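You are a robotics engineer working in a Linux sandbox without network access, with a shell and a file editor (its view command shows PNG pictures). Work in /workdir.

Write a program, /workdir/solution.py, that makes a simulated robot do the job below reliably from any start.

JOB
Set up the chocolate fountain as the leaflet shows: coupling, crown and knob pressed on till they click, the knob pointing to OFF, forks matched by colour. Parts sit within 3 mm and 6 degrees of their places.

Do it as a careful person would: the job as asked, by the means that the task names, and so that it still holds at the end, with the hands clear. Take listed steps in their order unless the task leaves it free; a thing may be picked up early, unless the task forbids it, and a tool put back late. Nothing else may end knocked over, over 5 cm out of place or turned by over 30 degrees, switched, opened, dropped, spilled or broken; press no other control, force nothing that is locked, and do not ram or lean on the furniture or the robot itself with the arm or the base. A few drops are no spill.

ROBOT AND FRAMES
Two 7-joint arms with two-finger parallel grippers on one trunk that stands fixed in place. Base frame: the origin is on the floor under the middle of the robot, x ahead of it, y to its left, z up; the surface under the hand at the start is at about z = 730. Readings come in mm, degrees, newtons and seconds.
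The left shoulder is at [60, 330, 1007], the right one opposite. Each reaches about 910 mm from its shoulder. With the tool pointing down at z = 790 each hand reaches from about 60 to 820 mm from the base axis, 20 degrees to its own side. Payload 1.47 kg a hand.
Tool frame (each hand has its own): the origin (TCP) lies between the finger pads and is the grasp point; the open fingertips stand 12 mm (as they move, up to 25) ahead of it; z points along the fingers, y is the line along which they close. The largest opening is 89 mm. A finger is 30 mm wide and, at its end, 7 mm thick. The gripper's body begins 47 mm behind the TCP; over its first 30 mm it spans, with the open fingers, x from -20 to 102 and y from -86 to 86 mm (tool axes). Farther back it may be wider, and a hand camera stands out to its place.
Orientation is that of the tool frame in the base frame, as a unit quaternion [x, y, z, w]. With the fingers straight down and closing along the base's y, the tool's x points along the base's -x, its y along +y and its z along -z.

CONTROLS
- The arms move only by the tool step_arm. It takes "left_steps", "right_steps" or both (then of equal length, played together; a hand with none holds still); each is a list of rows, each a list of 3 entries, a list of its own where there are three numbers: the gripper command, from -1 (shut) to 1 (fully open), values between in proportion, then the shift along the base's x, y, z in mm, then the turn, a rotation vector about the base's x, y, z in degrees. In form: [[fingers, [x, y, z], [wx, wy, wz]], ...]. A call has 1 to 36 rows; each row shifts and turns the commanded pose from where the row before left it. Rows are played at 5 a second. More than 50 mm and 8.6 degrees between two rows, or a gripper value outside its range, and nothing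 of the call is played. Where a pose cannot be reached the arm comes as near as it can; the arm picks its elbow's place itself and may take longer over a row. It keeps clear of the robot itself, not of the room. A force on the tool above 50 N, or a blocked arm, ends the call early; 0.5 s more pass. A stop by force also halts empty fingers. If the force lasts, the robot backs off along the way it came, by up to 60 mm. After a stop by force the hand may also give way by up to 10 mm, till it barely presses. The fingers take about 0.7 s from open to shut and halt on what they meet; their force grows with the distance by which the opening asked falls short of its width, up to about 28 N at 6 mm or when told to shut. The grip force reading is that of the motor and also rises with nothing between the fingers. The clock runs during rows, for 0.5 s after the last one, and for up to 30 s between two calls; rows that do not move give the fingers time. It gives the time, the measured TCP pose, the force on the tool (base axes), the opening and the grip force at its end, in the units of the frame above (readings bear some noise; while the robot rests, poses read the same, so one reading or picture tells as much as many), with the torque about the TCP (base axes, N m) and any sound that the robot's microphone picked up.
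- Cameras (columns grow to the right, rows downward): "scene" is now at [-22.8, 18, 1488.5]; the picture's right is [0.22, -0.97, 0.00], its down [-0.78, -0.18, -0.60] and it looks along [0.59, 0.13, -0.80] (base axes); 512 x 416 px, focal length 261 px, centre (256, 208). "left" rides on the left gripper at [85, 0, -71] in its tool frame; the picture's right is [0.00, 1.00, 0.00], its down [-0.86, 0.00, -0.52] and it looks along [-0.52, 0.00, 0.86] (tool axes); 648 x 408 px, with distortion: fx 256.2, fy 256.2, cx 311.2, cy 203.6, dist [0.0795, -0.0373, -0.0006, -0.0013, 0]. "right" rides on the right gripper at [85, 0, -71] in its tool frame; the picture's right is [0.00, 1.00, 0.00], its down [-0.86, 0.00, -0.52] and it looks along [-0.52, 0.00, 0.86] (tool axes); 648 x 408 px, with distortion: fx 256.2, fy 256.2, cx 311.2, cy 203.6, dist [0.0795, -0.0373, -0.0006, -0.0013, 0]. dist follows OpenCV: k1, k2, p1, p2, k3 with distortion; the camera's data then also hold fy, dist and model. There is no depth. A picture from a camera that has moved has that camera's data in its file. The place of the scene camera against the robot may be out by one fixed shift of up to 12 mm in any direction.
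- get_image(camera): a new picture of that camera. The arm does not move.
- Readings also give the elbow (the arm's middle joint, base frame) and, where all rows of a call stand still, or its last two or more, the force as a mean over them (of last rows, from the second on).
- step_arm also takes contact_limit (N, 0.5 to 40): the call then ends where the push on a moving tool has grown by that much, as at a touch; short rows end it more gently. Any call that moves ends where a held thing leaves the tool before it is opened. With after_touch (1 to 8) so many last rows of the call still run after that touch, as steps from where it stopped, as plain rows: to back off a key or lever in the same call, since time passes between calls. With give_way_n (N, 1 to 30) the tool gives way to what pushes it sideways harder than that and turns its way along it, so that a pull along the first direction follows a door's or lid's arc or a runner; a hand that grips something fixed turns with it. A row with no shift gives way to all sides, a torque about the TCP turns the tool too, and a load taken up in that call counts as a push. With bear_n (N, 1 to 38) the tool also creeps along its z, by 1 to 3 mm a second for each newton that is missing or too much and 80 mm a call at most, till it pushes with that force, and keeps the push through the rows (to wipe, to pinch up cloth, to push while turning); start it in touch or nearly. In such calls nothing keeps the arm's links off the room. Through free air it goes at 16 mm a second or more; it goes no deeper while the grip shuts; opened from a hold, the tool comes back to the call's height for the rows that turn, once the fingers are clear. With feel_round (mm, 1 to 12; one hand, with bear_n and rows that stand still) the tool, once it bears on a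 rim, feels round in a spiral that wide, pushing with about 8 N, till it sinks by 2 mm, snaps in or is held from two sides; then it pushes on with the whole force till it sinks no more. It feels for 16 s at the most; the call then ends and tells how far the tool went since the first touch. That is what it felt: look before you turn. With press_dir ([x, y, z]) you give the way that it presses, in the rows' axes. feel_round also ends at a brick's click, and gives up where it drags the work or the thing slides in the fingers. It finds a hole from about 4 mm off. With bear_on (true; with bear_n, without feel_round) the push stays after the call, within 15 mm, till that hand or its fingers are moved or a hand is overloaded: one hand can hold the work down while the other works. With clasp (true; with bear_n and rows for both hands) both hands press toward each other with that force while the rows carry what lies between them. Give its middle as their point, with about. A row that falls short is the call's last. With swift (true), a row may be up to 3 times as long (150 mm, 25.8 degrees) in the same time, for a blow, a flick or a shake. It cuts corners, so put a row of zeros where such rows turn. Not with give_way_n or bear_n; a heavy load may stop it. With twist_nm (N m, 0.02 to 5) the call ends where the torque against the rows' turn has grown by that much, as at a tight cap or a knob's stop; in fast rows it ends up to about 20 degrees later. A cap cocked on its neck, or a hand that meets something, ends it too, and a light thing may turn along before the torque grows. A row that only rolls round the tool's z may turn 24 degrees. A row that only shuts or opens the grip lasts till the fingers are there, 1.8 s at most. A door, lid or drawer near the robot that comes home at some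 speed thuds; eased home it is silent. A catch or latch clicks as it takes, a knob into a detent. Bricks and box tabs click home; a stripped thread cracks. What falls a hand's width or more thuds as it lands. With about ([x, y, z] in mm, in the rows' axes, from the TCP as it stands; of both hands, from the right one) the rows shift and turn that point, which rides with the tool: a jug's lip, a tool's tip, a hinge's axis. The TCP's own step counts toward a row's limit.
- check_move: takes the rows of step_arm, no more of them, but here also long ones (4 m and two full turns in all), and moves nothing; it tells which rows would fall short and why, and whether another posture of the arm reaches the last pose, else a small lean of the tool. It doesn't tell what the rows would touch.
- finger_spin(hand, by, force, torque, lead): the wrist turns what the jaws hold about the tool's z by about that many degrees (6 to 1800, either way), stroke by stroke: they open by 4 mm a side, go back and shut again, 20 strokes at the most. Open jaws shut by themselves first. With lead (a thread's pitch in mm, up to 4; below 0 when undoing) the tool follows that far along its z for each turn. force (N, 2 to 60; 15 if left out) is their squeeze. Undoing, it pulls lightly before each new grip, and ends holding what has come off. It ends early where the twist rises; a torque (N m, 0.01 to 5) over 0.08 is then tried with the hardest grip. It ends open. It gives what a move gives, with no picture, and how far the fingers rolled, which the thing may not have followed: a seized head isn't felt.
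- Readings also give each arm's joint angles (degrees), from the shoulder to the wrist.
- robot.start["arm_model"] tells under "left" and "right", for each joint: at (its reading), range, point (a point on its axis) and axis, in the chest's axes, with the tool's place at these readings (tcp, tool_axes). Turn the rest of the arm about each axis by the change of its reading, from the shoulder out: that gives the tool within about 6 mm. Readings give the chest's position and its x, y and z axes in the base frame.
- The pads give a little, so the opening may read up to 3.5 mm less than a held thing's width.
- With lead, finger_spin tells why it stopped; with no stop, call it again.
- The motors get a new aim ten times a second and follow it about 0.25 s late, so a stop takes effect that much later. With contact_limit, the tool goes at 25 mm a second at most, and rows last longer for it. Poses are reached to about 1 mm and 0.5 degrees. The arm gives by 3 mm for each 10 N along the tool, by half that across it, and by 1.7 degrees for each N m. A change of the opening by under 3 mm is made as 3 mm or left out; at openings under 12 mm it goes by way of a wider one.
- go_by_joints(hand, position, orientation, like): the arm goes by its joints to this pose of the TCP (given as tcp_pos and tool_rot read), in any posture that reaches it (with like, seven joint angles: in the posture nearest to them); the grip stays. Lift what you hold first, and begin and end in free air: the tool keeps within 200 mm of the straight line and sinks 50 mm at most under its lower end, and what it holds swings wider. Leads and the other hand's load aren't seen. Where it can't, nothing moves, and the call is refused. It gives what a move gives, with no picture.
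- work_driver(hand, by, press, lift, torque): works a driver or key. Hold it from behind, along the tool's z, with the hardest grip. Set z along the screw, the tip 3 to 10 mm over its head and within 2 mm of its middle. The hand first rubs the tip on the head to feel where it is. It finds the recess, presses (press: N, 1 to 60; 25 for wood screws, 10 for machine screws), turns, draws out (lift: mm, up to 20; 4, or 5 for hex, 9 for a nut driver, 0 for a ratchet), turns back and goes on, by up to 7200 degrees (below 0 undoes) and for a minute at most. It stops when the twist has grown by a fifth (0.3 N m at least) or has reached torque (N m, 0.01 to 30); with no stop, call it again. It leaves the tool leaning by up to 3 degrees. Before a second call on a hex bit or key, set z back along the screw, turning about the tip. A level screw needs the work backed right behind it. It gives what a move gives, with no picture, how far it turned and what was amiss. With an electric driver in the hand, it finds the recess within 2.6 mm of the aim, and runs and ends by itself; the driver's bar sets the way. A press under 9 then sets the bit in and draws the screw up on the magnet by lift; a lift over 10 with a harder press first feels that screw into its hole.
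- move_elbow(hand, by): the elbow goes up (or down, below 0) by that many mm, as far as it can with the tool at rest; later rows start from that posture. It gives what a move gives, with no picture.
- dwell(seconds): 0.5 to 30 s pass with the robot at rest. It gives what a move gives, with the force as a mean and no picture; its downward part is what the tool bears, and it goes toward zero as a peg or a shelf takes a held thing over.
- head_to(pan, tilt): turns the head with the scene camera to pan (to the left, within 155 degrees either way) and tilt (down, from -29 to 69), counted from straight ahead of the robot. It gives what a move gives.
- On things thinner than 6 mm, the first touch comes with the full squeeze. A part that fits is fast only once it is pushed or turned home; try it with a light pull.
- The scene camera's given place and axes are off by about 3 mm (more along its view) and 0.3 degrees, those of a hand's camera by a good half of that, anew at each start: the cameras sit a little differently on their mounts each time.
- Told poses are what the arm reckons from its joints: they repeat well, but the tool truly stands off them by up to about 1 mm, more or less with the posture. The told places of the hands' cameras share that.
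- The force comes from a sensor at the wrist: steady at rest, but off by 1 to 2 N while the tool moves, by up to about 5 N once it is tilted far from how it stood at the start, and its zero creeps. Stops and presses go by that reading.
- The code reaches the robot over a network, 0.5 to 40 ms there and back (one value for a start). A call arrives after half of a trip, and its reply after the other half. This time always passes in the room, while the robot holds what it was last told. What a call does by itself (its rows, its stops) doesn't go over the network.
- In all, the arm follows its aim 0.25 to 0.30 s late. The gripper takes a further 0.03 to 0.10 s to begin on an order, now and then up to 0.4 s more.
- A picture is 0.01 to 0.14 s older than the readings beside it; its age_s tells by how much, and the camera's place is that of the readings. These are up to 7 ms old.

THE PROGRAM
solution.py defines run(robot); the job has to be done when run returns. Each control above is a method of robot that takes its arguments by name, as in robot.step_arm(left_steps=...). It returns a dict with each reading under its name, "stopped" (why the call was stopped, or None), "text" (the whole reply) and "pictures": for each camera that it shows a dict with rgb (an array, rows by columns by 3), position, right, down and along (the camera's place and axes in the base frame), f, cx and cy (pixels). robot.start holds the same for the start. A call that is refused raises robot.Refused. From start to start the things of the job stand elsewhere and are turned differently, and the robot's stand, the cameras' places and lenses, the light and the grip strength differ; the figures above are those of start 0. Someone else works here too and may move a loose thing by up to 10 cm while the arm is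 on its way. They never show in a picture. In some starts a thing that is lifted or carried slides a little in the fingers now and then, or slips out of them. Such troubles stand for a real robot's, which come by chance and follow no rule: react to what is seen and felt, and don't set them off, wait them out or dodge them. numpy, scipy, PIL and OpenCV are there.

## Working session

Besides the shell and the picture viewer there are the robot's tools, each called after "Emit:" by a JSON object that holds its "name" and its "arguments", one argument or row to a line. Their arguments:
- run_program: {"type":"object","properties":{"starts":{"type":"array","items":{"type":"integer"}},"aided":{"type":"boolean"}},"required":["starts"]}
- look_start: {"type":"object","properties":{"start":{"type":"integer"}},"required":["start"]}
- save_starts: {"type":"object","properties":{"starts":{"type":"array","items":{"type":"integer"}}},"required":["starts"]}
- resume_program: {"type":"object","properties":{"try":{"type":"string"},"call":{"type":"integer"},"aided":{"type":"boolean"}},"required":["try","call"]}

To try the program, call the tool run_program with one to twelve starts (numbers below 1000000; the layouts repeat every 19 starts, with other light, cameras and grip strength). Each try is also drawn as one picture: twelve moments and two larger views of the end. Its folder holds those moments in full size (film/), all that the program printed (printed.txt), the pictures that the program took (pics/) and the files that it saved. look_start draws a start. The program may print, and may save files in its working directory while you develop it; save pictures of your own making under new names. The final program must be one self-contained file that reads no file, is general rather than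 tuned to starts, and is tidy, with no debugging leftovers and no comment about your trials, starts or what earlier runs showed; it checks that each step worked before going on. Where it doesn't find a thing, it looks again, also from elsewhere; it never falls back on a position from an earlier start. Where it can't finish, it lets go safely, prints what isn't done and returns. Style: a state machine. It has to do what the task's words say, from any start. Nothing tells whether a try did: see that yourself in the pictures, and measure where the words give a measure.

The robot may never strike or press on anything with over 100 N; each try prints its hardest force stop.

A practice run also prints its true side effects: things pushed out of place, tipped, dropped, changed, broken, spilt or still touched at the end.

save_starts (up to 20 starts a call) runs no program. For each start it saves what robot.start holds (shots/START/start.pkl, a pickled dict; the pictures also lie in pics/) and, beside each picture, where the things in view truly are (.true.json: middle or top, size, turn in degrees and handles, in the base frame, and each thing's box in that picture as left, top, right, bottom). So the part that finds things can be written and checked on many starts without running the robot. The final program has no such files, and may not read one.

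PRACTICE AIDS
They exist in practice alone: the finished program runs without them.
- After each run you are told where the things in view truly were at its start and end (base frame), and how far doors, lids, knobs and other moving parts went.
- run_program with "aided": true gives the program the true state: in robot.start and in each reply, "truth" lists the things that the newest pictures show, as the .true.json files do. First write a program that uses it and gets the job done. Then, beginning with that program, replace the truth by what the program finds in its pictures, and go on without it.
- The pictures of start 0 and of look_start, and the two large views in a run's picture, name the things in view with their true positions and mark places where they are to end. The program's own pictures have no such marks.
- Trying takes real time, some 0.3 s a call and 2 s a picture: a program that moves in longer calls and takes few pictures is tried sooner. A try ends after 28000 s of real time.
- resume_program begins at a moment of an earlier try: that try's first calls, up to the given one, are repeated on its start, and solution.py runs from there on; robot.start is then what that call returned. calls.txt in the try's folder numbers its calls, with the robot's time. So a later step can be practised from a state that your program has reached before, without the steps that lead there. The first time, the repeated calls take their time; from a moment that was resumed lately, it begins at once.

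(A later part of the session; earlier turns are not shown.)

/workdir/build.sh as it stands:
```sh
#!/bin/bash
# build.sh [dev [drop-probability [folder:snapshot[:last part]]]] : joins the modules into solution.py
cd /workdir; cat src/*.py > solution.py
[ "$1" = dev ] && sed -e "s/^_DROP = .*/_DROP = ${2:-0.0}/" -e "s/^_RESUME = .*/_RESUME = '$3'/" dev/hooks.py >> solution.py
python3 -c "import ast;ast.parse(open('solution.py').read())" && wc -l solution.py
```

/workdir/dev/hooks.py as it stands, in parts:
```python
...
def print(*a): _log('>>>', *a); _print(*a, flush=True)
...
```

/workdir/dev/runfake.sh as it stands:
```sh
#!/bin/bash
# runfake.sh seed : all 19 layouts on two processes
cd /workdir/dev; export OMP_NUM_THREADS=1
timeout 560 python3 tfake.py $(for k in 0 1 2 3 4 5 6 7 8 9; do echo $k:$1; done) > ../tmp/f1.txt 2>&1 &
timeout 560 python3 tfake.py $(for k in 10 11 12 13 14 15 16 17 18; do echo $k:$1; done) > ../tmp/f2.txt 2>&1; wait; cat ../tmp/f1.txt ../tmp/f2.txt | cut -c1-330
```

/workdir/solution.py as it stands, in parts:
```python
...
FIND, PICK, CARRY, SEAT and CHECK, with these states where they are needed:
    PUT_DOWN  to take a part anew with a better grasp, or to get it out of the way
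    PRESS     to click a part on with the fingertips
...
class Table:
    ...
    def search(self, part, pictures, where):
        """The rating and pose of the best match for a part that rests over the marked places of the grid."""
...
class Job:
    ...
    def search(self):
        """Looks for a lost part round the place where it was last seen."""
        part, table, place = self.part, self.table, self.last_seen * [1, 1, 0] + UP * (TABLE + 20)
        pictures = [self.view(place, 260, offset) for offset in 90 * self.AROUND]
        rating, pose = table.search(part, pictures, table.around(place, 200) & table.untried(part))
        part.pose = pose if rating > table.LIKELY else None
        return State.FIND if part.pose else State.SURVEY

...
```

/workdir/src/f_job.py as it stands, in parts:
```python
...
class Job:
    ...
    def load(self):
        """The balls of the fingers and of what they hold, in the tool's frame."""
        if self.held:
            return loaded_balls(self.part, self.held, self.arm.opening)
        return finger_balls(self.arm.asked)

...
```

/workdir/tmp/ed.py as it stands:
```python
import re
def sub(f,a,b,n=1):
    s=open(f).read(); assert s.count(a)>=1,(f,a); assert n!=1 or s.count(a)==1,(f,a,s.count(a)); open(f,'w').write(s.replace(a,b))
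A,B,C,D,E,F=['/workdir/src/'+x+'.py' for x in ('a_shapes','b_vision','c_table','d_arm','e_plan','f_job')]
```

```bash
cd /workdir; for d in $(ls -d runs/039_*); do echo == $d; sed -n '/INJECTED/,$p' $d/log.txt | grep -v "check_move\|   search\|   recognise" | cut -c1-170; done
```

```text
== runs/039_start259
INJECTED LAY large tier [ 630.  -354.7  811.5] 119.99999999981384 30
PICK large tier [#37 p14 80s real 173s]
   #46 103s step r {'contact_limit': 6} p[624.7 -92.9 782.6] F[0.2 0.  1.2] o64.9 j[133, -80, -109, 126, -161, 56, 98] 
   [635.2 -89.9 754.1] t0.3 err[0.2 0.1 1.1] tt0 open 51.9 held [-19.8  -0.   23.7] [ 49.8  -0.2 -28.4]
PUT_DOWN large tier [#48 p15 107s real 193s]
   #52 120s step r {'contact_limit': 4} p[ 629.5 -396.7  797.6] F[ 0.8 -0.5  0.1] o51.9 j[110, -100, -91, 78, -40, 82, 92] 
SEARCH large tier [#54 p15 122s real 214s]
   [ 633.4 -348.5  743.7] t180.0 err[1.4 0.5 0.7] tt180
FIND large tier [#62 p19 132s real 227s]
   [ 632.9 -348.5  743.9] t180.0 err[0.9 0.5 0.9] tt180 plan right c0.6 lean0 az-66>90 short0.0 RELAY to [ 618.4 -102.   791.7] t63
PICK large tier [#70 p23 140s real 239s]
   #79 161s step r {'contact_limit': 6} p[ 567.8 -377.3  763.5] F[ 0.3 -0.3  0.7] o17.2 j[98, -68, -118, 146, 0, -30, 10] 
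   [ 632.6 -348.7  743.8] t179.6 err[0.6 0.3 0.8] tt180 open 4.8 held [  0.9 -22.9  69.9] [-0.2 47.2 32.4]
PUT_DOWN large tier [#81 p24 164s real 260s]
   #85 178s step r {'contact_limit': 4} p[ 579.2 -103.2  851.6] F[ 0.  -0.1  0.9] o4.8 j[69, 38, -30, 136, 41, -43, -82] ['stopped in row 15 (right hand): TOUCH']
   #87 184s step r {'contact_limit': 6} p[ 577.6 -103.   780.9] F[-0.2 -0.2  0.9] o44.9 j[65, 35, -32, 129, 38, -7, -87] 
FIND large tier [#88 p24 186s real 290s]
   [ 613.8 -103.1  753.1] t0.0 err[-0.2  0.9  0.1] tt0 plan right c2.8 lean30 az30>25 short0.0
>>> large tier RIGHTED
FIND small tier [#92 p26 191s real 297s]
   [ 450.6 -306.4  748.4] t8.7 err[ 0.6  0.6 -0.6] tt9 plan right c3.3 lean20 az71>53 short0.0
INJECTED LAY small tier [ 462.  -210.7  804.2] 119.99999999981384 30
PICK small tier [#98 p28 198s real 316s]
   #105 220s step r {'contact_limit': 6} p[ 447.6 -300.3  777.1] F[-0.6 -0.5 -0.2] o52.8 j[44, 21, -16, 136, -57, 56, 153] 
   [ 450.1 -307.   748.4] t8.4 err[ 0.1  0.  -0.6] tt9 open 40.5 held [-19.3  -0.   24.8] [ 49.7   0.  -28.5]
PUT_DOWN small tier [#107 p29 223s real 339s]
   #111 234s step r {'contact_limit': 4} p[ 462.6 -253.   789.5] F[ 0.6 -0.5  0.5] o40.5 j[14, 30, -31, 128, 71, 82, 24] 
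SEARCH small tier [#113 p29 237s real 357s]
   [ 457.6 -227.8  753.3] t180.0 err[0.6 0.2 0.3] tt180
FIND small tier [#121 p33 248s real 375s]
   [ 457.4 -228.   753.1] t180.0 err[ 0.4 -0.   0.1] tt180 plan left c2.6 lean0 az7>-135 short0.0 RELAY to [ 453.8 -213.8  773.9] t63
PICK small tier [#129 p37 260s real 391s]
   #139 282s step l {'contact_limit': 6} p[ 452.2 -181.6  776.6] F[ 0.2 -0.1 -0.3] o17.6 j[6, 52, 43, 110, -39, 5, 74] 
   [ 457.8 -227.8  753.6] t179.0 err[0.8 0.2 0.6] tt180 open 4.8 held [ 0.6 23.5 46.2] [ -0.1 -33.4  46.5]
PUT_DOWN small tier [#141 p38 284s real 413s]
   #144 296s step l {'contact_limit': 4} p[ 432.6 -192.4  810. ] F[ 0.  -0.3  0.7] o4.8 j[53, 36, 6, 123, -166, 62, 81] ['stopped in row 16 (left hand): TOUCH']
   #146 303s step l {'contact_limit': 6} p[ 439.5 -198.9  782.4] F[-0.1  0.2  1.5] o44.4 j[78, 53, -40, 83, -121, -27, 57] 
FIND small tier [#147 p38 305s real 441s]
   [ 455.6 -222.8  753.6] t0.0 err[ 0.6 -0.8  0.6] tt0 plan left c2.2 lean20 az-45>-50 short0.0
>>> small tier RIGHTED
>>> Not done: knob, coupling, basin, auger, tower, large tier, middle tier, small tier, crown, raspberries, marshmallows, green fork, blue fork, yellow fork, red fork
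>>> END robot 328s real 465s calls 155 pics 40
== runs/039_start265
INJECTED LAY middle tier [422.  -86.  812.8] 119.99999999981384 30
PICK middle tier [#37 p14 79s real 188s]
   #46 102s step r {'contact_limit': 6} p[393.  -74.4 782.8] F[-0.8 -0.6  1.1] o58.8 j[35, 26, 29, 136, -82, 74, 158] 
   [402.1 -79.9 753.5] t0.3 err[0.1 0.1 0.5] tt0 open 46.0 held [-19.8  -0.   24.2] [ 49.6   0.1 -28.8]
PUT_DOWN middle tier [#48 p15 106s real 211s]
   #52 118s step r {'contact_limit': 4} p[391.7 -58.6 804.1] F[-0.5 -1.   0.7] o45.5 j[33, 26, 34, 133, -80, 79, -10] ['stopped in row 15 (right hand): TOUCH']
SEARCH middle tier [#54 p15 121s real 229s]
   [426.9 -72.8 754. ] t180.0 err[-0.1  0.2  1. ] tt180
FIND middle tier [#62 p19 131s real 246s]
   [426.7 -72.7 753.9] t180.0 err[-0.3  0.3  0.9] tt180 plan right c2.2 lean0 az42>-45 short0.0 RELAY to [ 765.8 -206.2  772.8] t63
PICK middle tier [#72 p23 149s real 268s]
   #78 160s step r {'contact_limit': 6} p[388.  -28.  776.1] F[-0.9  0.2  1.8] o17.2 j[56, 28, 6, 120, -53, 65, 58] 
   [426.9 -71.9 753.9] t179.7 err[-0.1  1.1  0.9] tt180 open 4.8 held [-0.7 23.5 57.9] [  0. -42.  39.]
PUT_DOWN middle tier [#80 p24 163s real 281s]
   #84 175s step r {'contact_limit': 4} p[ 741.8 -231.3  822.3] F[ 0.3 -1.2 -3.7] o4.8 j[-54, 80, 75, 105, 46, -4, -38] ['stopped in row 16 (right hand): TOUCH']
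   #86 180s step r {'contact_limit': 6} p[ 743.7 -229.4  775.1] F[ 0.2 -0.2 -2.8] o44.0 j[-10, 46, 19, 95, 36, 17, 13] ['stopped in row 19 (right hand): TOUCH']
FIND middle tier [#87 p24 183s real 305s]
   [ 775.8 -200.6  743.3] t0.0 err[-0.2  0.4  0.3] tt0 plan right c2.9 lean20 az30>29 short0.0
>>> middle tier RIGHTED
FIND small tier [#91 p26 187s real 312s]
   [ 466.1 -318.9  743.3] t0.0 err[0.1 0.1 0.3] tt0 plan right c2.4 lean20 az60>59 short0.0
INJECTED LAY small tier [ 534.  -330.7  794.2] 119.99999999981384 30
PICK small tier [#95 p28 193s real 327s]
   #102 211s step r {'contact_limit': 6} p[ 458.3 -327.9  768.6] F[ 1.  -1.  -4.3] o52.5 j[83, -57, -118, 145, 45, 27, -147] 
   [ 465.3 -318.7  743.1] t0.4 err[-0.7  0.3  0.1] tt0 open 39.5 held [-21.2   0.   19.3] [ 53.9  -0.1 -19.4]
PUT_DOWN small tier [#104 p29 214s real 348s]
   #107 226s step r {'contact_limit': 4} p[ 534.5 -370.7  780.8] F[ 1.1 -0.3 -3.8] o39.5 j[127, -39, -147, 112, 30, 59, 46] 
SEARCH small tier [#109 p29 228s real 367s]
   [ 540.6 -352.3  743.5] t180.0 err[-0.4 -0.3  0.5] tt180
FIND small tier [#119 p33 245s real 389s]
   [ 540.8 -352.4  743.7] t180.0 err[-0.2 -0.4  0.7] tt180 plan right c3.0 lean0 az3>-60 short0.0 RELAY to [ 620.  -347.8  763.9] t63
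PICK small tier [#127 p37 253s real 402s]
   #135 266s step r {'contact_limit': 6} p[ 538.5 -305.9  768.2] F[-0.5  0.2  2.2] o17.5 j[47, 32, -33, 120, -25, 44, 33] 
   [ 541.2 -352.1  743.6] t179.8 err[ 0.2 -0.1  0.6] tt180 open 4.8 held [ 0.1 23.5 46.7] [  0.2 -33.3  46.7]
PUT_DOWN small tier [#137 p38 269s real 417s]
   #141 280s step r {'contact_limit': 4} p[ 593.5 -363.5  800.2] F[ 0.5 -1.2 -3.3] o4.8 j[-11, 33, -12, 136, 128, 79, -77] ['stopped in row 16 (right hand): TOUCH']
   #143 288s step r {'contact_limit': 6} p[ 602.4 -359.2  771.7] F[ 0.3 -0.8  0.9] o44.8 j[7, 26, -11, 124, 89, 22, -25] 
FIND small tier [#144 p38 290s real 445s]
   [ 619.2 -340.5  743.2] t0.0 err[0.2 0.5 0.2] tt0 plan right c2.1 lean20 az15>14 short0.0
>>> small tier RIGHTED
>>> Not done: knob, coupling, basin, auger, tower, large tier, middle tier, small tier, crown, raspberries, marshmallows, green fork, blue fork, yellow fork, red fork
>>> END robot 300s real 458s calls 150 pics 40
```

```bash
cd /workdir; python3 - <<'E'
import pickle,glob,numpy as np
for d in sorted(glob.glob('runs/039_*')):
    last=None; print(d)
    for f in sorted(glob.glob(d+'/p0*.pkl')):
        p=pickle.load(open(f,'rb')); T=[t for t in p['truth'] or [] if t['name']=='fountain base']
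        if T:
            c=T[0]['centre']
            if last is None or np.linalg.norm(np.subtract(c,last[0]))>2: print('  last',last,'now',f.split('/')[-1],c,p['side'],p['tool'][0].round())
            last=(c,f.split('/')[-1])
E
for d in runs/039_*; do head -6 $d/log.txt | cut -c1-150; done; sed -n 34,48p runs/039_start265/moves.txt | cut -c1-120
```

```text
runs/039_start259
  last None now p001_knob_survey.pkl [569.0, 159.0, 766.0] left [ 284.  520. 1015.]
  last ([569.0, 159.0, 766.0], 'p012_knob_survey.pkl') now p013_larget_find.pkl [539.0, 167.0, 766.0] left [633. -32. 827.]
runs/039_start265
  last None now p001_knob_survey.pkl [430.0, 169.0, 766.0] left [ 284.  520. 1016.]
  last ([430.0, 169.0, 766.0], 'p012_knob_survey.pkl') now p013_middle_find.pkl [382.0, 148.0, 766.0] left [412. -24. 826.]
drops {} jogs {}
SURVEY knob [#0 p0 0s real 0s]
   base[592.8 157.  729.8] -4.8 err[ 1.3 -0.1] [array([552. , 471.4]), array([ 551.4, -145.1])] [Calibration(shift=array([ 1.2, -1.3,  0.6]), warmth=n
   knob [384 -83 745] t28; coupling [398  12 740] t93; basin [578 416 760] t0; auger [ 551 -240  796] t0; tower [ 826 -257  754] t96; large tier [636 
FIND large tier [#31 p12 42s real 136s]
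   search large tier 0.68 [635.3 -90.6 753.6] t0.0 err[ 0.3 -0.6  0.6] tt0 1s
drops {} jogs {}
SURVEY knob [#0 p0 0s real 0s]
   base[453.  168.8 730.2] -0.8 err[0.5 0.1] [array([452.5, 470.2]), array([ 449.9, -145.8])] [Calibration(shift=array([ 0., -1., -4.]), warmth=np.flo
   knob [ 328 -126  749] t0; coupling [255 -45 742] t88; basin [464 440 760] t0; auger [ 450 -240  796] t0; tower [ 319 -258  802] t0; large tier [535
FIND middle tier [#30 p12 40s real 152s]
   search middle tier 0.75 [402.2 -81.1 753.5] t0.0 err[ 0.2 -1.1  0.5] tt0 1s
   #50 114s step r  p[389.8 -58.7 840.2] F[-0.6 -0.8  0.7] o45.5 j[32, 19, 36, 135, -76, 77, -14] 
   #51 114s step r  p[390.3 -58.5 828.7] F[-0.8 -1.   0.5] o45.5 j[32, 21, 35, 134, -77, 78, -13] 
   #52 118s step r {'contact_limit': 4} p[391.7 -58.6 804.1] F[-0.5 -1.   0.7] o45.5 j[33, 26, 34, 133, -80, 79, -10] ['
   #53 119s step r  p[391.5 -58.1 804. ] F[-0.3 -0.8  1.7] o58.8 j[33, 26, 34, 133, -80, 79, -9] 
   #54 121s step r  p[391.2 -58.5 902.4] F[-0.5 -0.8  0.6] o58.8 j[30, 8, 37, 136, -70, 76, -24] 
   #55 126s step r  p[369.8  -0.8 910. ] F[ 0.2 -0.2 -1. ] o88.8 j[21, -9, 27, 140, 1, 33, 12] 
   #57 127s step r  p[458.7 -46.2 904.9] F[ 0.3 -0.3 -2. ] o88.8 j[19, -5, 18, 148, 8, 6, -6] 
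   #59 129s step r  p[ 473.4 -147.6  909.5] F[ 0.1  0.  -1.2] o88.8 j[15, -8, 8, 141, 8, 33, -19] 
   #61 131s step r  p[336.8 -85.5 934.2] F[ 0.   0.  -0.4] o88.8 j[16, -29, 29, 151, 6, 43, 34] 
   #63 137s step r  p[374.3 -24.1 833.8] F[ 0.   0.2 -0.8] o88.8 j[15, 0, 30, 147, -8, 19, 16] 
   #65 141s step r  p[ 484.1 -479.2 1055.6] F[-0.2 -0.2 -0.9] o88.8 j[-6, -27, -16, 139, 7, 38, -26] 
   #66 142s go_b r  p[ 484.  -478.6 1055.5] F[-0.4 -0.6 -0.7] o88.8 j[-12, -26, -10, 139, 11, 39, -29] 
   #67 146s step r  p[454.3 -53.1 826.3] F[ 0.2  0.  -1.9] o88.8 j[32, 8, 9, 149, 24, -9, -20] 
   #69 147s step r  p[ 454.7 -139.   835. ] F[ 0.   0.3 -0.8] o88.5 j[33, 0, -7, 148, 8, 18, -16] 
   #71 149s step r  p[ 383.3 -103.3  872.1] F[-0.2  0.  -0.1] o88.8 j[36, -6, -1, 141, 0, 45, 0] 
```

```bash
cd /workdir/tmp; python3 - <<'E'
from ed import *
sub(A,"    PUT_DOWN  to take a part anew with a better grasp, or to get it out of the way","    PUT_DOWN  to take a part anew with a better grasp, to turn it over, or to get it out of the way")
E
cd ..; grep -n "^   #3[0-4] " runs/039_start265/moves.txt | cut -c1-130; ./build.sh; awk 'length>120{print FILENAME": "FNR": "length}' solution.py; python3 - <<'E'
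import ast,re
s=open('solution.py').read(); t=ast.parse(s)
names=set()
for n in ast.walk(t):
    if isinstance(n,(ast.FunctionDef,ast.ClassDef)): names.add(n.name)
    if isinstance(n,ast.Name) and isinstance(n.ctx,ast.Store): names.add(n.id)
    if isinstance(n,ast.Attribute) and isinstance(n.ctx,ast.Store): names.add(n.attr)
    if isinstance(n,ast.alias): names.add((n.asname or n.name).split('.')[0])
print([n for n in names if len(re.findall(r'\b'+n+r'\b',s))<2])
print([l for l in s.split('\n') if re.search(r'start \d|trial|earlier|debug|TODO|\bopen\(|truth|_log',l)])
E
dev/runfake.sh 0 | awk '{print $1,$NF}' | tr '\n' ';'; ./build.sh; cp solution.py tmp/final_v14.py; cp -r src tmp/src_v14; md5sum solution.py; diff tmp/final_v13.py solution.py | grep -c '^[<>]'
```

```text
18:   #30 40s step r  p[ 483.3 -478.9 1054.9] F[-0.4 -0.4 -0.5] o88.8 j[14, -32, -33, 139, -10, 39, -13] 
19:   #31 71s step l  p[ 484.4  477.5 1055.5] F[-0.4  0.4  0.2] o88.8 j[38, -44, -51, 137, -37, 46, 6] 
20:   #32 72s go_b l  p[ 483.8  478.4 1055.6] F[-0.2  0.3  0.4] o88.8 j[60, -70, -56, 134, -64, 69, 24] 
21:   #33 77s step l  p[412.4 -23.6 841.2] F[-0.4  0.2  0.4] o88.8 j[139, -50, -97, 137, -95, 36, 57] 
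22:   #34 78s step l  p[412.4 -23.7 826.2] F[-0.5  0.4  0.2] o88.8 j[141, -51, -100, 137, -100, 35, 60] 
2406 solution.py
['__call__', 'dial', '__matmul__', 'carry', 'check']
[]
0 OK;1 OK;2 OK;3 OK;4 OK;5 OK;6 OK;7 OK;8 OK;9 OK;10 OK;11 OK;12 OK;13 OK;14 OK;15 OK;16 OK;17 OK;18 OK;2406 solution.py
c11a7a89dc95092042f5536c230a7055  solution.py
76
```

Emit:
{"name": "run_program", "arguments": {
  "starts": [60,61,62,63,64,66]
}}

```text
start 60: the program ran to its end; ended at 854 s after 487 calls; force stops 0; side effects: none; picture: runs/040_start60/film.png
truly, at the start (base frame, mm): fountain base middle [576.0, 59.0, 766.0], turned -94.0 degrees; fountain basin middle [563.0, 358.0, 759.0], turned -90.0 degrees; fountain auger middle [550.0, -340.0, 796.0], turned -90.0 degrees; fountain tower middle [369.0, -368.0, 793.0], turned 53.0 degrees; large tier middle [635.0, -190.0, 753.0], turned -90.0 degrees; middle tier middle [502.0, -180.0, 753.0], turned -90.0 degrees; small tier middle [564.0, -430.0, 743.0], turned 130.0 degrees; cup of raspberries middle [456.0, 490.0, 761.0], turned -24.0 degrees; cup of marshmallows middle [367.0, 328.0, 751.0], turned -84.0 degrees; fondue fork middle [680.0, 359.0, 801.0], turned -90.0 degrees; fondue fork middle [681.0, 471.0, 801.0], turned -90.0 degrees; fondue fork middle [680.0, 303.0, 801.0], turned -90.0 degrees; fondue fork middle [680.0, 415.0, 801.0], turned -90.0 degrees; drive coupling middle [347.0, -156.0, 740.0], turned 180.0 degrees; fountain crown middle [582.0, -289.0, 749.0], turned -101.0 degrees; control knob middle [350.0, -246.0, 739.0], turned 129.0 degrees
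truly, at the end (base frame, mm): fountain base middle [576.0, 59.0, 766.0], turned -94.0 degrees; fountain basin middle [598.0, 58.0, 809.0], turned -94.0 degrees; fountain auger middle [598.0, 58.0, 860.0], turned -93.0 degrees; fountain tower middle [598.0, 58.0, 857.0], turned 53.0 degrees; large tier middle [598.0, 59.0, 840.0], turned -78.0 degrees; middle tier middle [598.0, 59.0, 868.0], turned -98.0 degrees; small tier middle [598.0, 58.0, 896.0], turned 126.0 degrees; cup of raspberries middle [543.0, 175.0, 760.0], turned -29.0 degrees; cup of marshmallows middle [530.0, -52.0, 760.0], turned -87.0 degrees; fondue fork middle [621.0, 188.0, 810.0], turned -94.0 degrees; fondue fork middle [653.0, 152.0, 810.0], turned -110.0 degrees; fondue fork middle [640.0, -41.0, 810.0], turned -96.0 degrees; fondue fork middle [600.0, -72.0, 811.0], turned -94.0 degrees; fountain crown middle [598.0, 58.0, 921.0], turned -104.0 degrees; control knob middle [506.0, 64.0, 759.0], turned -94.0 degrees; basin board middle [551.0, 388.0, 755.0], turned -90.0 degrees
middle tier: stopped in row 4 (right hand): the held thing left the tool; the commanded pose is now the measured one
The fountain is set up.

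start 61: the program ran to its end; ended at 854 s after 454 calls; force stops 0; side effects: none; picture: runs/040_start61/film.png
truly, at the start (base frame, mm): fountain base middle [462.0, 158.0, 766.0], turned -87.0 degrees; fountain basin middle [512.0, 440.0, 759.0], turned -90.0 degrees; fountain auger middle [500.0, -240.0, 796.0], turned -90.0 degrees; fountain tower middle [422.0, -309.0, 793.0], turned -17.0 degrees; large tier middle [585.0, -90.0, 753.0], turned -90.0 degrees; middle tier middle [452.0, -80.0, 753.0], turned -90.0 degrees; small tier middle [392.0, -218.0, 753.0], turned -177.0 degrees; cup of raspberries middle [527.0, 636.0, 751.0], turned -106.0 degrees; cup of marshmallows middle [333.0, 541.0, 759.0], turned -51.0 degrees; fondue fork middle [629.0, 442.0, 801.0], turned -90.0 degrees; fondue fork middle [629.0, 554.0, 801.0], turned -90.0 degrees; fondue fork middle [629.0, 386.0, 801.0], turned -90.0 degrees; drive coupling middle [323.0, -38.0, 740.0], turned -81.0 degrees; fountain crown middle [488.0, -165.0, 749.0], turned -90.0 degrees; control knob middle [337.0, -133.0, 745.0], turned 60.0 degrees; tier board middle [500.0, -145.0, 741.0], turned -90.0 degrees
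truly, at the end (base frame, mm): fountain base middle [462.0, 158.0, 766.0], turned -87.0 degrees; fountain basin middle [484.0, 160.0, 809.0], turned -106.0 degrees; fountain auger middle [484.0, 160.0, 860.0], turned -87.0 degrees; fountain tower middle [485.0, 160.0, 857.0], turned -13.0 degrees; large tier middle [485.0, 160.0, 840.0], turned -88.0 degrees; middle tier middle [486.0, 160.0, 868.0], turned -87.0 degrees; small tier middle [486.0, 159.0, 896.0], turned -174.0 degrees; cup of raspberries middle [417.0, 270.0, 760.0], turned 153.0 degrees; cup of marshmallows middle [429.0, 43.0, 760.0], turned -152.0 degrees; fondue fork middle [491.0, 292.0, 811.0], turned -87.0 degrees; fondue fork middle [528.0, 259.0, 810.0], turned -117.0 degrees; fondue fork middle [541.0, 68.0, 811.0], turned -87.0 degrees; fondue fork middle [505.0, 31.0, 810.0], turned -87.0 degrees; fountain crown middle [485.0, 160.0, 921.0], turned -87.0 degrees; control knob middle [392.0, 154.0, 759.0], turned -88.0 degrees; basin board middle [500.0, 470.0, 755.0], turned -90.0 degrees
The fountain is set up.

start 62: the program ran to its end; ended at 840 s after 459 calls; force stops 1, the hardest at 50 N; side effects: none; picture: runs/040_start62/film.png
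truly, at the start (base frame, mm): fountain base middle [645.0, 54.0, 766.0], turned -91.0 degrees; fountain basin middle [606.0, 321.0, 759.0], turned 87.0 degrees; fountain auger middle [650.0, -340.0, 796.0], turned -90.0 degrees; fountain tower middle [720.0, -333.0, 802.0], turned 93.0 degrees; large tier middle [735.0, -190.0, 753.0], turned -90.0 degrees; middle tier middle [602.0, -180.0, 753.0], turned -90.0 degrees; small tier middle [508.0, -399.0, 749.0], turned -180.0 degrees; cup of raspberries middle [472.0, 483.0, 756.0], turned -30.0 degrees; cup of marshmallows middle [584.0, 482.0, 761.0], turned 68.0 degrees; fondue fork middle [778.0, 466.0, 801.0], turned -90.0 degrees; fondue fork middle [779.0, 298.0, 801.0], turned -90.0 degrees; fondue fork middle [778.0, 410.0, 801.0], turned -90.0 degrees; drive coupling middle [466.0, -170.0, 740.0], turned 150.0 degrees; fountain crown middle [638.0, -265.0, 749.0], turned -90.0 degrees; control knob middle [520.0, -199.0, 749.0], turned -54.0 degrees; tier board middle [650.0, -245.0, 741.0], turned -90.0 degrees
truly, at the end (base frame, mm): fountain base middle [645.0, 54.0, 766.0], turned -91.0 degrees; fountain basin middle [669.0, 53.0, 809.0], turned 85.0 degrees; fountain auger middle [668.0, 53.0, 860.0], turned -93.0 degrees; fountain tower middle [669.0, 53.0, 857.0], turned 108.0 degrees; large tier middle [669.0, 54.0, 840.0], turned -90.0 degrees; middle tier middle [670.0, 53.0, 868.0], turned -90.0 degrees; small tier middle [669.0, 53.0, 896.0], turned -165.0 degrees; cup of raspberries middle [608.0, 168.0, 760.0], turned -15.0 degrees; cup of marshmallows middle [604.0, -59.0, 760.0], turned 66.0 degrees; fondue fork middle [684.0, 182.0, 811.0], turned -90.0 degrees; fondue fork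 middle [721.0, 147.0, 811.0], turned -105.0 degrees; fondue fork middle [714.0, -43.0, 810.0], turned -92.0 degrees; fondue fork middle [676.0, -76.0, 810.0], turned -90.0 degrees; fountain crown middle [669.0, 53.0, 921.0], turned -91.0 degrees; control knob middle [575.0, 55.0, 759.0], turned -92.0 degrees; basin board middle [649.0, 381.0, 755.0], turned -89.0 degrees
The fountain is set up.

start 63: the program ran to its end; ended at 829 s after 473 calls; force stops 0; side effects: none; picture: runs/040_start63/film.png
truly, at the start (base frame, mm): fountain base middle [572.0, 63.0, 766.0], turned -90.0 degrees; fountain basin middle [513.0, 417.0, 759.0], turned -179.0 degrees; fountain auger middle [550.0, -340.0, 796.0], turned -90.0 degrees; fountain tower middle [748.0, -348.0, 793.0], turned -43.0 degrees; large tier middle [635.0, -190.0, 753.0], turned -90.0 degrees; middle tier middle [502.0, -180.0, 753.0], turned -90.0 degrees; small tier middle [398.0, -370.0, 749.0], turned 167.0 degrees; cup of raspberries middle [646.0, 527.0, 751.0], turned 167.0 degrees; cup of marshmallows middle [372.0, 331.0, 756.0], turned 117.0 degrees; fondue fork middle [679.0, 342.0, 801.0], turned -90.0 degrees; fondue fork middle [679.0, 454.0, 801.0], turned -90.0 degrees; fondue fork middle [679.0, 286.0, 801.0], turned -90.0 degrees; fondue fork middle [679.0, 398.0, 801.0], turned -90.0 degrees; drive coupling middle [420.0, -170.0, 750.0], turned -3.0 degrees; fountain crown middle [538.0, -265.0, 749.0], turned -90.0 degrees; control knob middle [415.0, -250.0, 749.0], turned 114.0 degrees
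truly, at the end (base frame, mm): fountain base middle [572.0, 63.0, 766.0], turned -90.0 degrees; fountain basin middle [595.0, 63.0, 809.0], turned -179.0 degrees; fountain auger middle [594.0, 63.0, 860.0], turned -90.0 degrees; fountain tower middle [594.0, 64.0, 857.0], turned -43.0 degrees; large tier middle [595.0, 64.0, 840.0], turned -90.0 degrees; middle tier middle [594.0, 63.0, 868.0], turned -93.0 degrees; small tier middle [594.0, 63.0, 896.0], turned 153.0 degrees; cup of raspberries middle [534.0, 176.0, 760.0], turned 166.0 degrees; cup of marshmallows middle [532.0, -51.0, 760.0], turned 104.0 degrees; fondue fork middle [610.0, 193.0, 811.0], turned -109.0 degrees; fondue fork middle [647.0, 158.0, 811.0], turned -105.0 degrees; fondue fork middle [646.0, -34.0, 810.0], turned -92.0 degrees; fondue fork middle [606.0, -68.0, 810.0], turned -90.0 degrees; fountain crown middle [594.0, 64.0, 921.0], turned -90.0 degrees; control knob middle [501.0, 63.0, 759.0], turned -90.0 degrees; basin board middle [550.0, 370.0, 755.0], turned -90.0 degrees
middle tier: stopped in row 5 (right hand): the held thing left the tool; the commanded pose is now the measured one
The fountain is set up.

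start 64: the program ran to its end; ended at 848 s after 465 calls; force stops 0; side effects: none; picture: runs/040_start64/film.png
truly, at the start (base frame, mm): fountain base middle [558.0, 67.0, 766.0], turned -86.0 degrees; fountain basin middle [565.0, 355.0, 759.0], turned -175.0 degrees; fountain auger middle [550.0, -340.0, 796.0], turned -90.0 degrees; fountain tower middle [608.0, -358.0, 802.0], turned -155.0 degrees; large tier middle [635.0, -190.0, 753.0], turned -90.0 degrees; middle tier middle [502.0, -180.0, 753.0], turned -90.0 degrees; small tier middle [380.0, -330.0, 750.0], turned 159.0 degrees; cup of raspberries middle [404.0, 393.0, 761.0], turned 20.0 degrees; cup of marshmallows middle [555.0, 515.0, 757.0], turned 88.0 degrees; fondue fork middle [680.0, 345.0, 801.0], turned -89.0 degrees; fondue fork middle [677.0, 457.0, 801.0], turned -89.0 degrees; fondue fork middle [681.0, 289.0, 801.0], turned -89.0 degrees; fondue fork middle [679.0, 401.0, 801.0], turned -89.0 degrees; drive coupling middle [371.0, -180.0, 740.0], turned -106.0 degrees; fountain crown middle [576.0, -287.0, 749.0], turned -86.0 degrees; control knob middle [428.0, -225.0, 749.0], turned -90.0 degrees
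truly, at the end (base frame, mm): fountain base middle [558.0, 67.0, 766.0], turned -86.0 degrees; fountain basin middle [581.0, 68.0, 809.0], turned -171.0 degrees; fountain auger middle [580.0, 69.0, 860.0], turned -86.0 degrees; fountain tower middle [581.0, 69.0, 857.0], turned -152.0 degrees; large tier middle [580.0, 69.0, 840.0], turned -86.0 degrees; middle tier middle [581.0, 69.0, 868.0], turned -87.0 degrees; small tier middle [582.0, 68.0, 896.0], turned 165.0 degrees; cup of raspberries middle [510.0, 177.0, 760.0], turned 40.0 degrees; cup of marshmallows middle [527.0, -49.0, 760.0], turned 62.0 degrees; fondue fork middle [583.0, 200.0, 810.0], turned -84.0 degrees; fondue fork middle [621.0, 169.0, 810.0], turned -99.0 degrees; fondue fork middle [639.0, -23.0, 810.0], turned -86.0 degrees; fondue fork middle [600.0, -61.0, 811.0], turned -97.0 degrees; fountain crown middle [581.0, 69.0, 921.0], turned -82.0 degrees; control knob middle [487.0, 62.0, 759.0], turned -85.0 degrees; basin board middle [550.0, 370.0, 755.0], turned -89.0 degrees
The fountain is set up.

start 66: the program ran to its end; ended at 889 s after 472 calls; force stops 0; side effects: none; picture: runs/040_start66/film.png
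truly, at the start (base frame, mm): fountain base middle [634.0, 168.0, 766.0], turned -96.0 degrees; fountain basin middle [612.0, 440.0, 759.0], turned -90.0 degrees; fountain auger middle [600.0, -240.0, 796.0], turned -90.0 degrees; fountain tower middle [636.0, -327.0, 793.0], turned 180.0 degrees; large tier middle [685.0, -90.0, 753.0], turned -90.0 degrees; middle tier middle [552.0, -80.0, 753.0], turned -90.0 degrees; small tier middle [431.0, -271.0, 749.0], turned 58.0 degrees; cup of raspberries middle [794.0, 549.0, 751.0], turned 33.0 degrees; cup of marshmallows middle [423.0, 451.0, 757.0], turned -133.0 degrees; fondue fork middle [729.0, 442.0, 801.0], turned -90.0 degrees; fondue fork middle [729.0, 554.0, 801.0], turned -90.0 degrees; fondue fork middle [729.0, 386.0, 801.0], turned -90.0 degrees; fondue fork middle [729.0, 498.0, 801.0], turned -90.0 degrees; drive coupling middle [422.0, 23.0, 740.0], turned -141.0 degrees; fountain crown middle [588.0, -165.0, 749.0], turned -90.0 degrees; control knob middle [461.0, -97.0, 749.0], turned 4.0 degrees
truly, at the end (base frame, mm): fountain base middle [634.0, 168.0, 766.0], turned -96.0 degrees; fountain basin middle [656.0, 165.0, 809.0], turned -97.0 degrees; fountain auger middle [657.0, 166.0, 860.0], turned -96.0 degrees; fountain tower middle [656.0, 166.0, 857.0], turned -172.0 degrees; large tier middle [657.0, 166.0, 840.0], turned -96.0 degrees; middle tier middle [657.0, 166.0, 868.0], turned -96.0 degrees; small tier middle [657.0, 166.0, 896.0], turned 51.0 degrees; cup of raspberries middle [607.0, 285.0, 760.0], turned -64.0 degrees; cup of marshmallows middle [582.0, 60.0, 760.0], turned -65.0 degrees; fondue fork middle [680.0, 294.0, 810.0], turned -97.0 degrees; fondue fork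 middle [719.0, 255.0, 810.0], turned -112.0 degrees; fondue fork middle [693.0, 66.0, 811.0], turned -97.0 degrees; fondue fork middle [655.0, 35.0, 811.0], turned -96.0 degrees; fountain crown middle [656.0, 166.0, 921.0], turned -97.0 degrees; control knob middle [564.0, 176.0, 759.0], turned -97.0 degrees; basin board middle [600.0, 470.0, 755.0], turned -90.0 degrees
raspberries: it has moved
The fountain is set up.
```

```bash
cd /workdir; md5sum solution.py tmp/final_v14.py; ls runs | tail -8; grep -n -i -E "force|stop" runs/040_start62/calls.txt | head -20; cat runs/040_start62/printed.txt | head -60
```

```text
c11a7a89dc95092042f5536c230a7055  solution.py
c11a7a89dc95092042f5536c230a7055  tmp/final_v14.py
039_start259
039_start265
040_start60
040_start61
040_start62
040_start63
040_start64
040_start66
The fountain is set up.
```

Emit:
{"name": "run_program", "arguments": {
  "starts": [67,68,69,70]
}}

```text
start 67: the program ran to its end; ended at 855 s after 459 calls; force stops 0; side effects: none; picture: runs/041_start67/film.png
truly, at the start (base frame, mm): fountain base middle [523.0, 57.0, 766.0], turned -92.0 degrees; fountain basin middle [563.0, 379.0, 759.0], turned 176.0 degrees; fountain auger middle [550.0, -340.0, 796.0], turned -90.0 degrees; fountain tower middle [585.0, -406.0, 793.0], turned 109.0 degrees; large tier middle [635.0, -190.0, 753.0], turned -90.0 degrees; middle tier middle [502.0, -180.0, 753.0], turned -90.0 degrees; small tier middle [456.0, -350.0, 753.0], turned -78.0 degrees; cup of raspberries middle [402.0, 478.0, 761.0], turned -6.0 degrees; cup of marshmallows middle [375.0, 393.0, 757.0], turned 167.0 degrees; fondue fork middle [679.0, 342.0, 801.0], turned -90.0 degrees; fondue fork middle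 [679.0, 454.0, 801.0], turned -90.0 degrees; fondue fork middle [679.0, 286.0, 801.0], turned -90.0 degrees; fondue fork middle [679.0, 398.0, 801.0], turned -90.0 degrees; drive coupling middle [385.0, -76.0, 740.0], turned 156.0 degrees; fountain crown middle [538.0, -265.0, 749.0], turned -90.0 degrees; control knob middle [403.0, -246.0, 749.0], turned 57.0 degrees
truly, at the end (base frame, mm): fountain base middle [523.0, 57.0, 766.0], turned -92.0 degrees; fountain basin middle [546.0, 55.0, 809.0], turned 174.0 degrees; fountain auger middle [545.0, 55.0, 860.0], turned -92.0 degrees; fountain tower middle [546.0, 56.0, 857.0], turned 107.0 degrees; large tier middle [546.0, 56.0, 840.0], turned -93.0 degrees; middle tier middle [547.0, 56.0, 868.0], turned -92.0 degrees; small tier middle [546.0, 56.0, 896.0], turned -80.0 degrees; cup of raspberries middle [487.0, 171.0, 760.0], turned 23.0 degrees; cup of marshmallows middle [479.0, -56.0, 760.0], turned 150.0 degrees; fondue fork middle [559.0, 187.0, 810.0], turned -91.0 degrees; fondue fork middle [596.0, 151.0, 811.0], turned -107.0 degrees; fondue fork middle [594.0, -42.0, 811.0], turned -92.0 degrees; fondue fork middle [551.0, -74.0, 811.0], turned -92.0 degrees; fountain crown middle [546.0, 56.0, 921.0], turned -92.0 degrees; control knob middle [452.0, 59.0, 759.0], turned -92.0 degrees; basin board middle [549.0, 370.0, 755.0], turned -90.0 degrees
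The fountain is set up.

start 68: the program ran to its end; ended at 894 s after 493 calls; force stops 0; side effects: none; picture: runs/041_start68/film.png
truly, at the start (base frame, mm): fountain base middle [561.0, 125.0, 766.0], turned -93.0 degrees; fountain basin middle [612.0, 390.0, 759.0], turned -90.0 degrees; fountain auger middle [600.0, -290.0, 796.0], turned -90.0 degrees; fountain tower middle [785.0, -328.0, 793.0], turned 6.0 degrees; large tier middle [685.0, -140.0, 753.0], turned -90.0 degrees; middle tier middle [552.0, -130.0, 753.0], turned -90.0 degrees; small tier middle [471.0, -284.0, 753.0], turned -25.0 degrees; cup of raspberries middle [715.0, 582.0, 751.0], turned 38.0 degrees; cup of marshmallows middle [543.0, 585.0, 751.0], turned -9.0 degrees; fondue fork middle [729.0, 392.0, 801.0], turned -90.0 degrees; fondue fork middle [729.0, 504.0, 801.0], turned -90.0 degrees; fondue fork middle [729.0, 336.0, 801.0], turned -90.0 degrees; fondue fork middle [729.0, 448.0, 801.0], turned -90.0 degrees; drive coupling middle [408.0, -91.0, 740.0], turned 148.0 degrees; fountain crown middle [588.0, -215.0, 749.0], turned -90.0 degrees; control knob middle [434.0, -177.0, 744.0], turned -123.0 degrees
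truly, at the end (base frame, mm): fountain base middle [636.0, 103.0, 766.0], turned -91.0 degrees; fountain basin middle [658.0, 103.0, 809.0], turned -90.0 degrees; fountain auger middle [658.0, 103.0, 860.0], turned -91.0 degrees; fountain tower middle [658.0, 103.0, 857.0], turned 4.0 degrees; large tier middle [659.0, 103.0, 840.0], turned -91.0 degrees; middle tier middle [658.0, 104.0, 868.0], turned -91.0 degrees; small tier middle [658.0, 103.0, 896.0], turned -25.0 degrees; cup of raspberries middle [599.0, 217.0, 760.0], turned 37.0 degrees; cup of marshmallows middle [595.0, -10.0, 760.0], turned -25.0 degrees; fondue fork middle [670.0, 232.0, 811.0], turned -91.0 degrees; fondue fork middle [709.0, 199.0, 810.0], turned -107.0 degrees; fondue fork middle [709.0, 7.0, 811.0], turned -92.0 degrees; fondue fork middle [670.0, -26.0, 811.0], turned -91.0 degrees; fountain crown middle [658.0, 103.0, 921.0], turned -91.0 degrees; control knob middle [565.0, 104.0, 759.0], turned -91.0 degrees; basin board middle [600.0, 420.0, 755.0], turned -90.0 degrees
The fountain is set up.

start 69: the program ran to its end; ended at 941 s after 524 calls; force stops 0; side effects: none; picture: runs/041_start69/film.png
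truly, at the start (base frame, mm): fountain base middle [569.0, 159.0, 766.0], turned -95.0 degrees; fountain basin middle [576.0, 415.0, 759.0], turned -92.0 degrees; fountain auger middle [550.0, -240.0, 796.0], turned -90.0 degrees; fountain tower middle [825.0, -257.0, 753.0], turned 152.0 degrees; large tier middle [635.0, -90.0, 753.0], turned -90.0 degrees; middle tier middle [502.0, -80.0, 753.0], turned -90.0 degrees; small tier middle [450.0, -307.0, 749.0], turned -143.0 degrees; cup of raspberries middle [618.0, 628.0, 751.0], turned -3.0 degrees; cup of marshmallows middle [445.0, 383.0, 761.0], turned -104.0 degrees; fondue fork middle [679.0, 442.0, 801.0], turned -90.0 degrees; fondue fork middle [679.0, 554.0, 801.0], turned -90.0 degrees; fondue fork middle [679.0, 386.0, 801.0], turned -90.0 degrees; fondue fork middle [679.0, 498.0, 801.0], turned -90.0 degrees; drive coupling middle [396.0, 12.0, 740.0], turned 179.0 degrees; fountain crown middle [538.0, -165.0, 749.0], turned -90.0 degrees; control knob middle [382.0, -83.0, 744.0], turned -49.0 degrees
truly, at the end (base frame, mm): fountain base middle [569.0, 159.0, 766.0], turned -95.0 degrees; fountain basin middle [591.0, 156.0, 809.0], turned -101.0 degrees; fountain auger middle [591.0, 157.0, 860.0], turned -80.0 degrees; fountain tower middle [591.0, 157.0, 857.0], turned 35.0 degrees; large tier middle [591.0, 157.0, 840.0], turned -97.0 degrees; middle tier middle [592.0, 157.0, 868.0], turned -95.0 degrees; small tier middle [592.0, 157.0, 896.0], turned -162.0 degrees; cup of raspberries middle [539.0, 276.0, 760.0], turned -22.0 degrees; cup of marshmallows middle [520.0, 48.0, 760.0], turned -169.0 degrees; fondue fork middle [612.0, 286.0, 810.0], turned -108.0 degrees; fondue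 fork middle [651.0, 247.0, 810.0], turned -110.0 degrees; fondue fork middle [635.0, 57.0, 811.0], turned -95.0 degrees; fondue fork middle [594.0, 28.0, 811.0], turned -95.0 degrees; fountain crown middle [591.0, 157.0, 921.0], turned -95.0 degrees; control knob middle [498.0, 165.0, 759.0], turned -95.0 degrees; basin board middle [550.0, 470.0, 755.0], turned -90.0 degrees
knob: the left arm can't get there
tower: stopped in row 7 (right hand): the held thing left the tool; the commanded pose is now the measured one
The fountain is set up.

start 70: the program ran to its end; ended at 783 s after 450 calls; force stops 0; side effects: none; picture: runs/041_start70/film.png
truly, at the start (base frame, mm): fountain base middle [571.0, 73.0, 766.0], turned -93.0 degrees; fountain basin middle [612.0, 340.0, 759.0], turned -90.0 degrees; fountain auger middle [600.0, -340.0, 796.0], turned -90.0 degrees; fountain tower middle [652.0, -436.0, 793.0], turned -119.0 degrees; large tier middle [685.0, -190.0, 753.0], turned -90.0 degrees; middle tier middle [552.0, -180.0, 753.0], turned -90.0 degrees; small tier middle [517.0, -425.0, 743.0], turned 145.0 degrees; cup of raspberries middle [646.0, 487.0, 761.0], turned 43.0 degrees; cup of marshmallows middle [415.0, 434.0, 751.0], turned -47.0 degrees; fondue fork middle [729.0, 342.0, 801.0], turned -90.0 degrees; fondue fork middle [729.0, 454.0, 801.0], turned -90.0 degrees; fondue fork middle [729.0, 286.0, 801.0], turned -90.0 degrees; fondue fork middle [729.0, 398.0, 801.0], turned -90.0 degrees; drive coupling middle [459.0, -168.0, 750.0], turned -91.0 degrees; fountain crown middle [512.0, -309.0, 749.0], turned 0.0 degrees; control knob middle [429.0, -212.0, 739.0], turned -68.0 degrees
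truly, at the end (base frame, mm): fountain base middle [571.0, 73.0, 766.0], turned -93.0 degrees; fountain basin middle [594.0, 71.0, 809.0], turned -93.0 degrees; fountain auger middle [594.0, 72.0, 860.0], turned -92.0 degrees; fountain tower middle [593.0, 71.0, 857.0], turned -108.0 degrees; large tier middle [593.0, 71.0, 840.0], turned -93.0 degrees; middle tier middle [593.0, 72.0, 868.0], turned -93.0 degrees; small tier middle [593.0, 72.0, 896.0], turned 142.0 degrees; cup of raspberries middle [538.0, 188.0, 760.0], turned 41.0 degrees; cup of marshmallows middle [525.0, -38.0, 760.0], turned 10.0 degrees; fondue fork middle [615.0, 201.0, 811.0], turned -93.0 degrees; fondue fork middle [651.0, 165.0, 810.0], turned -93.0 degrees; fondue fork middle [640.0, -26.0, 810.0], turned -93.0 degrees; fondue fork middle [598.0, -61.0, 811.0], turned -93.0 degrees; fountain crown middle [593.0, 71.0, 921.0], turned -3.0 degrees; control knob middle [500.0, 77.0, 759.0], turned -94.0 degrees; basin board middle [600.0, 370.0, 755.0], turned -90.0 degrees
The fountain is set up.
```

```bash
cd /workdir; md5sum solution.py; ls runs/040_start62 runs/041_start68; head -5 runs/040_start62/calls.txt; wc -l runs/040_start62/calls.txt; for r in runs/040_* runs/041_*; do echo "== $r"; cat $r/printed.txt; done
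```

```text
c11a7a89dc95092042f5536c230a7055  solution.py
runs/040_start62:
calls.txt
film
film.png
pics
printed.txt
solution.py

runs/041_start68:
calls.txt
film
film.png
pics
printed.txt
solution.py
1 1.1 s step_arm
2 2.1 s step_arm
3 3.2 s step_arm
4 6.3 s go_by_joints
5 9.8 s go_by_joints
459 runs/040_start62/calls.txt
== runs/040_start60
middle tier: stopped in row 4 (right hand): the held thing left the tool; the commanded pose is now the measured one
The fountain is set up.
== runs/040_start61
The fountain is set up.
== runs/040_start62
The fountain is set up.
== runs/040_start63
middle tier: stopped in row 5 (right hand): the held thing left the tool; the commanded pose is now the measured one
The fountain is set up.
== runs/040_start64
The fountain is set up.
== runs/040_start66
raspberries: it has moved
The fountain is set up.
== runs/041_start67
The fountain is set up.
== runs/041_start68
The fountain is set up.
== runs/041_start69
knob: the left arm can't get there
tower: stopped in row 7 (right hand): the held thing left the tool; the commanded pose is now the measured one
The fountain is set up.
== runs/041_start70
The fountain is set up.
```

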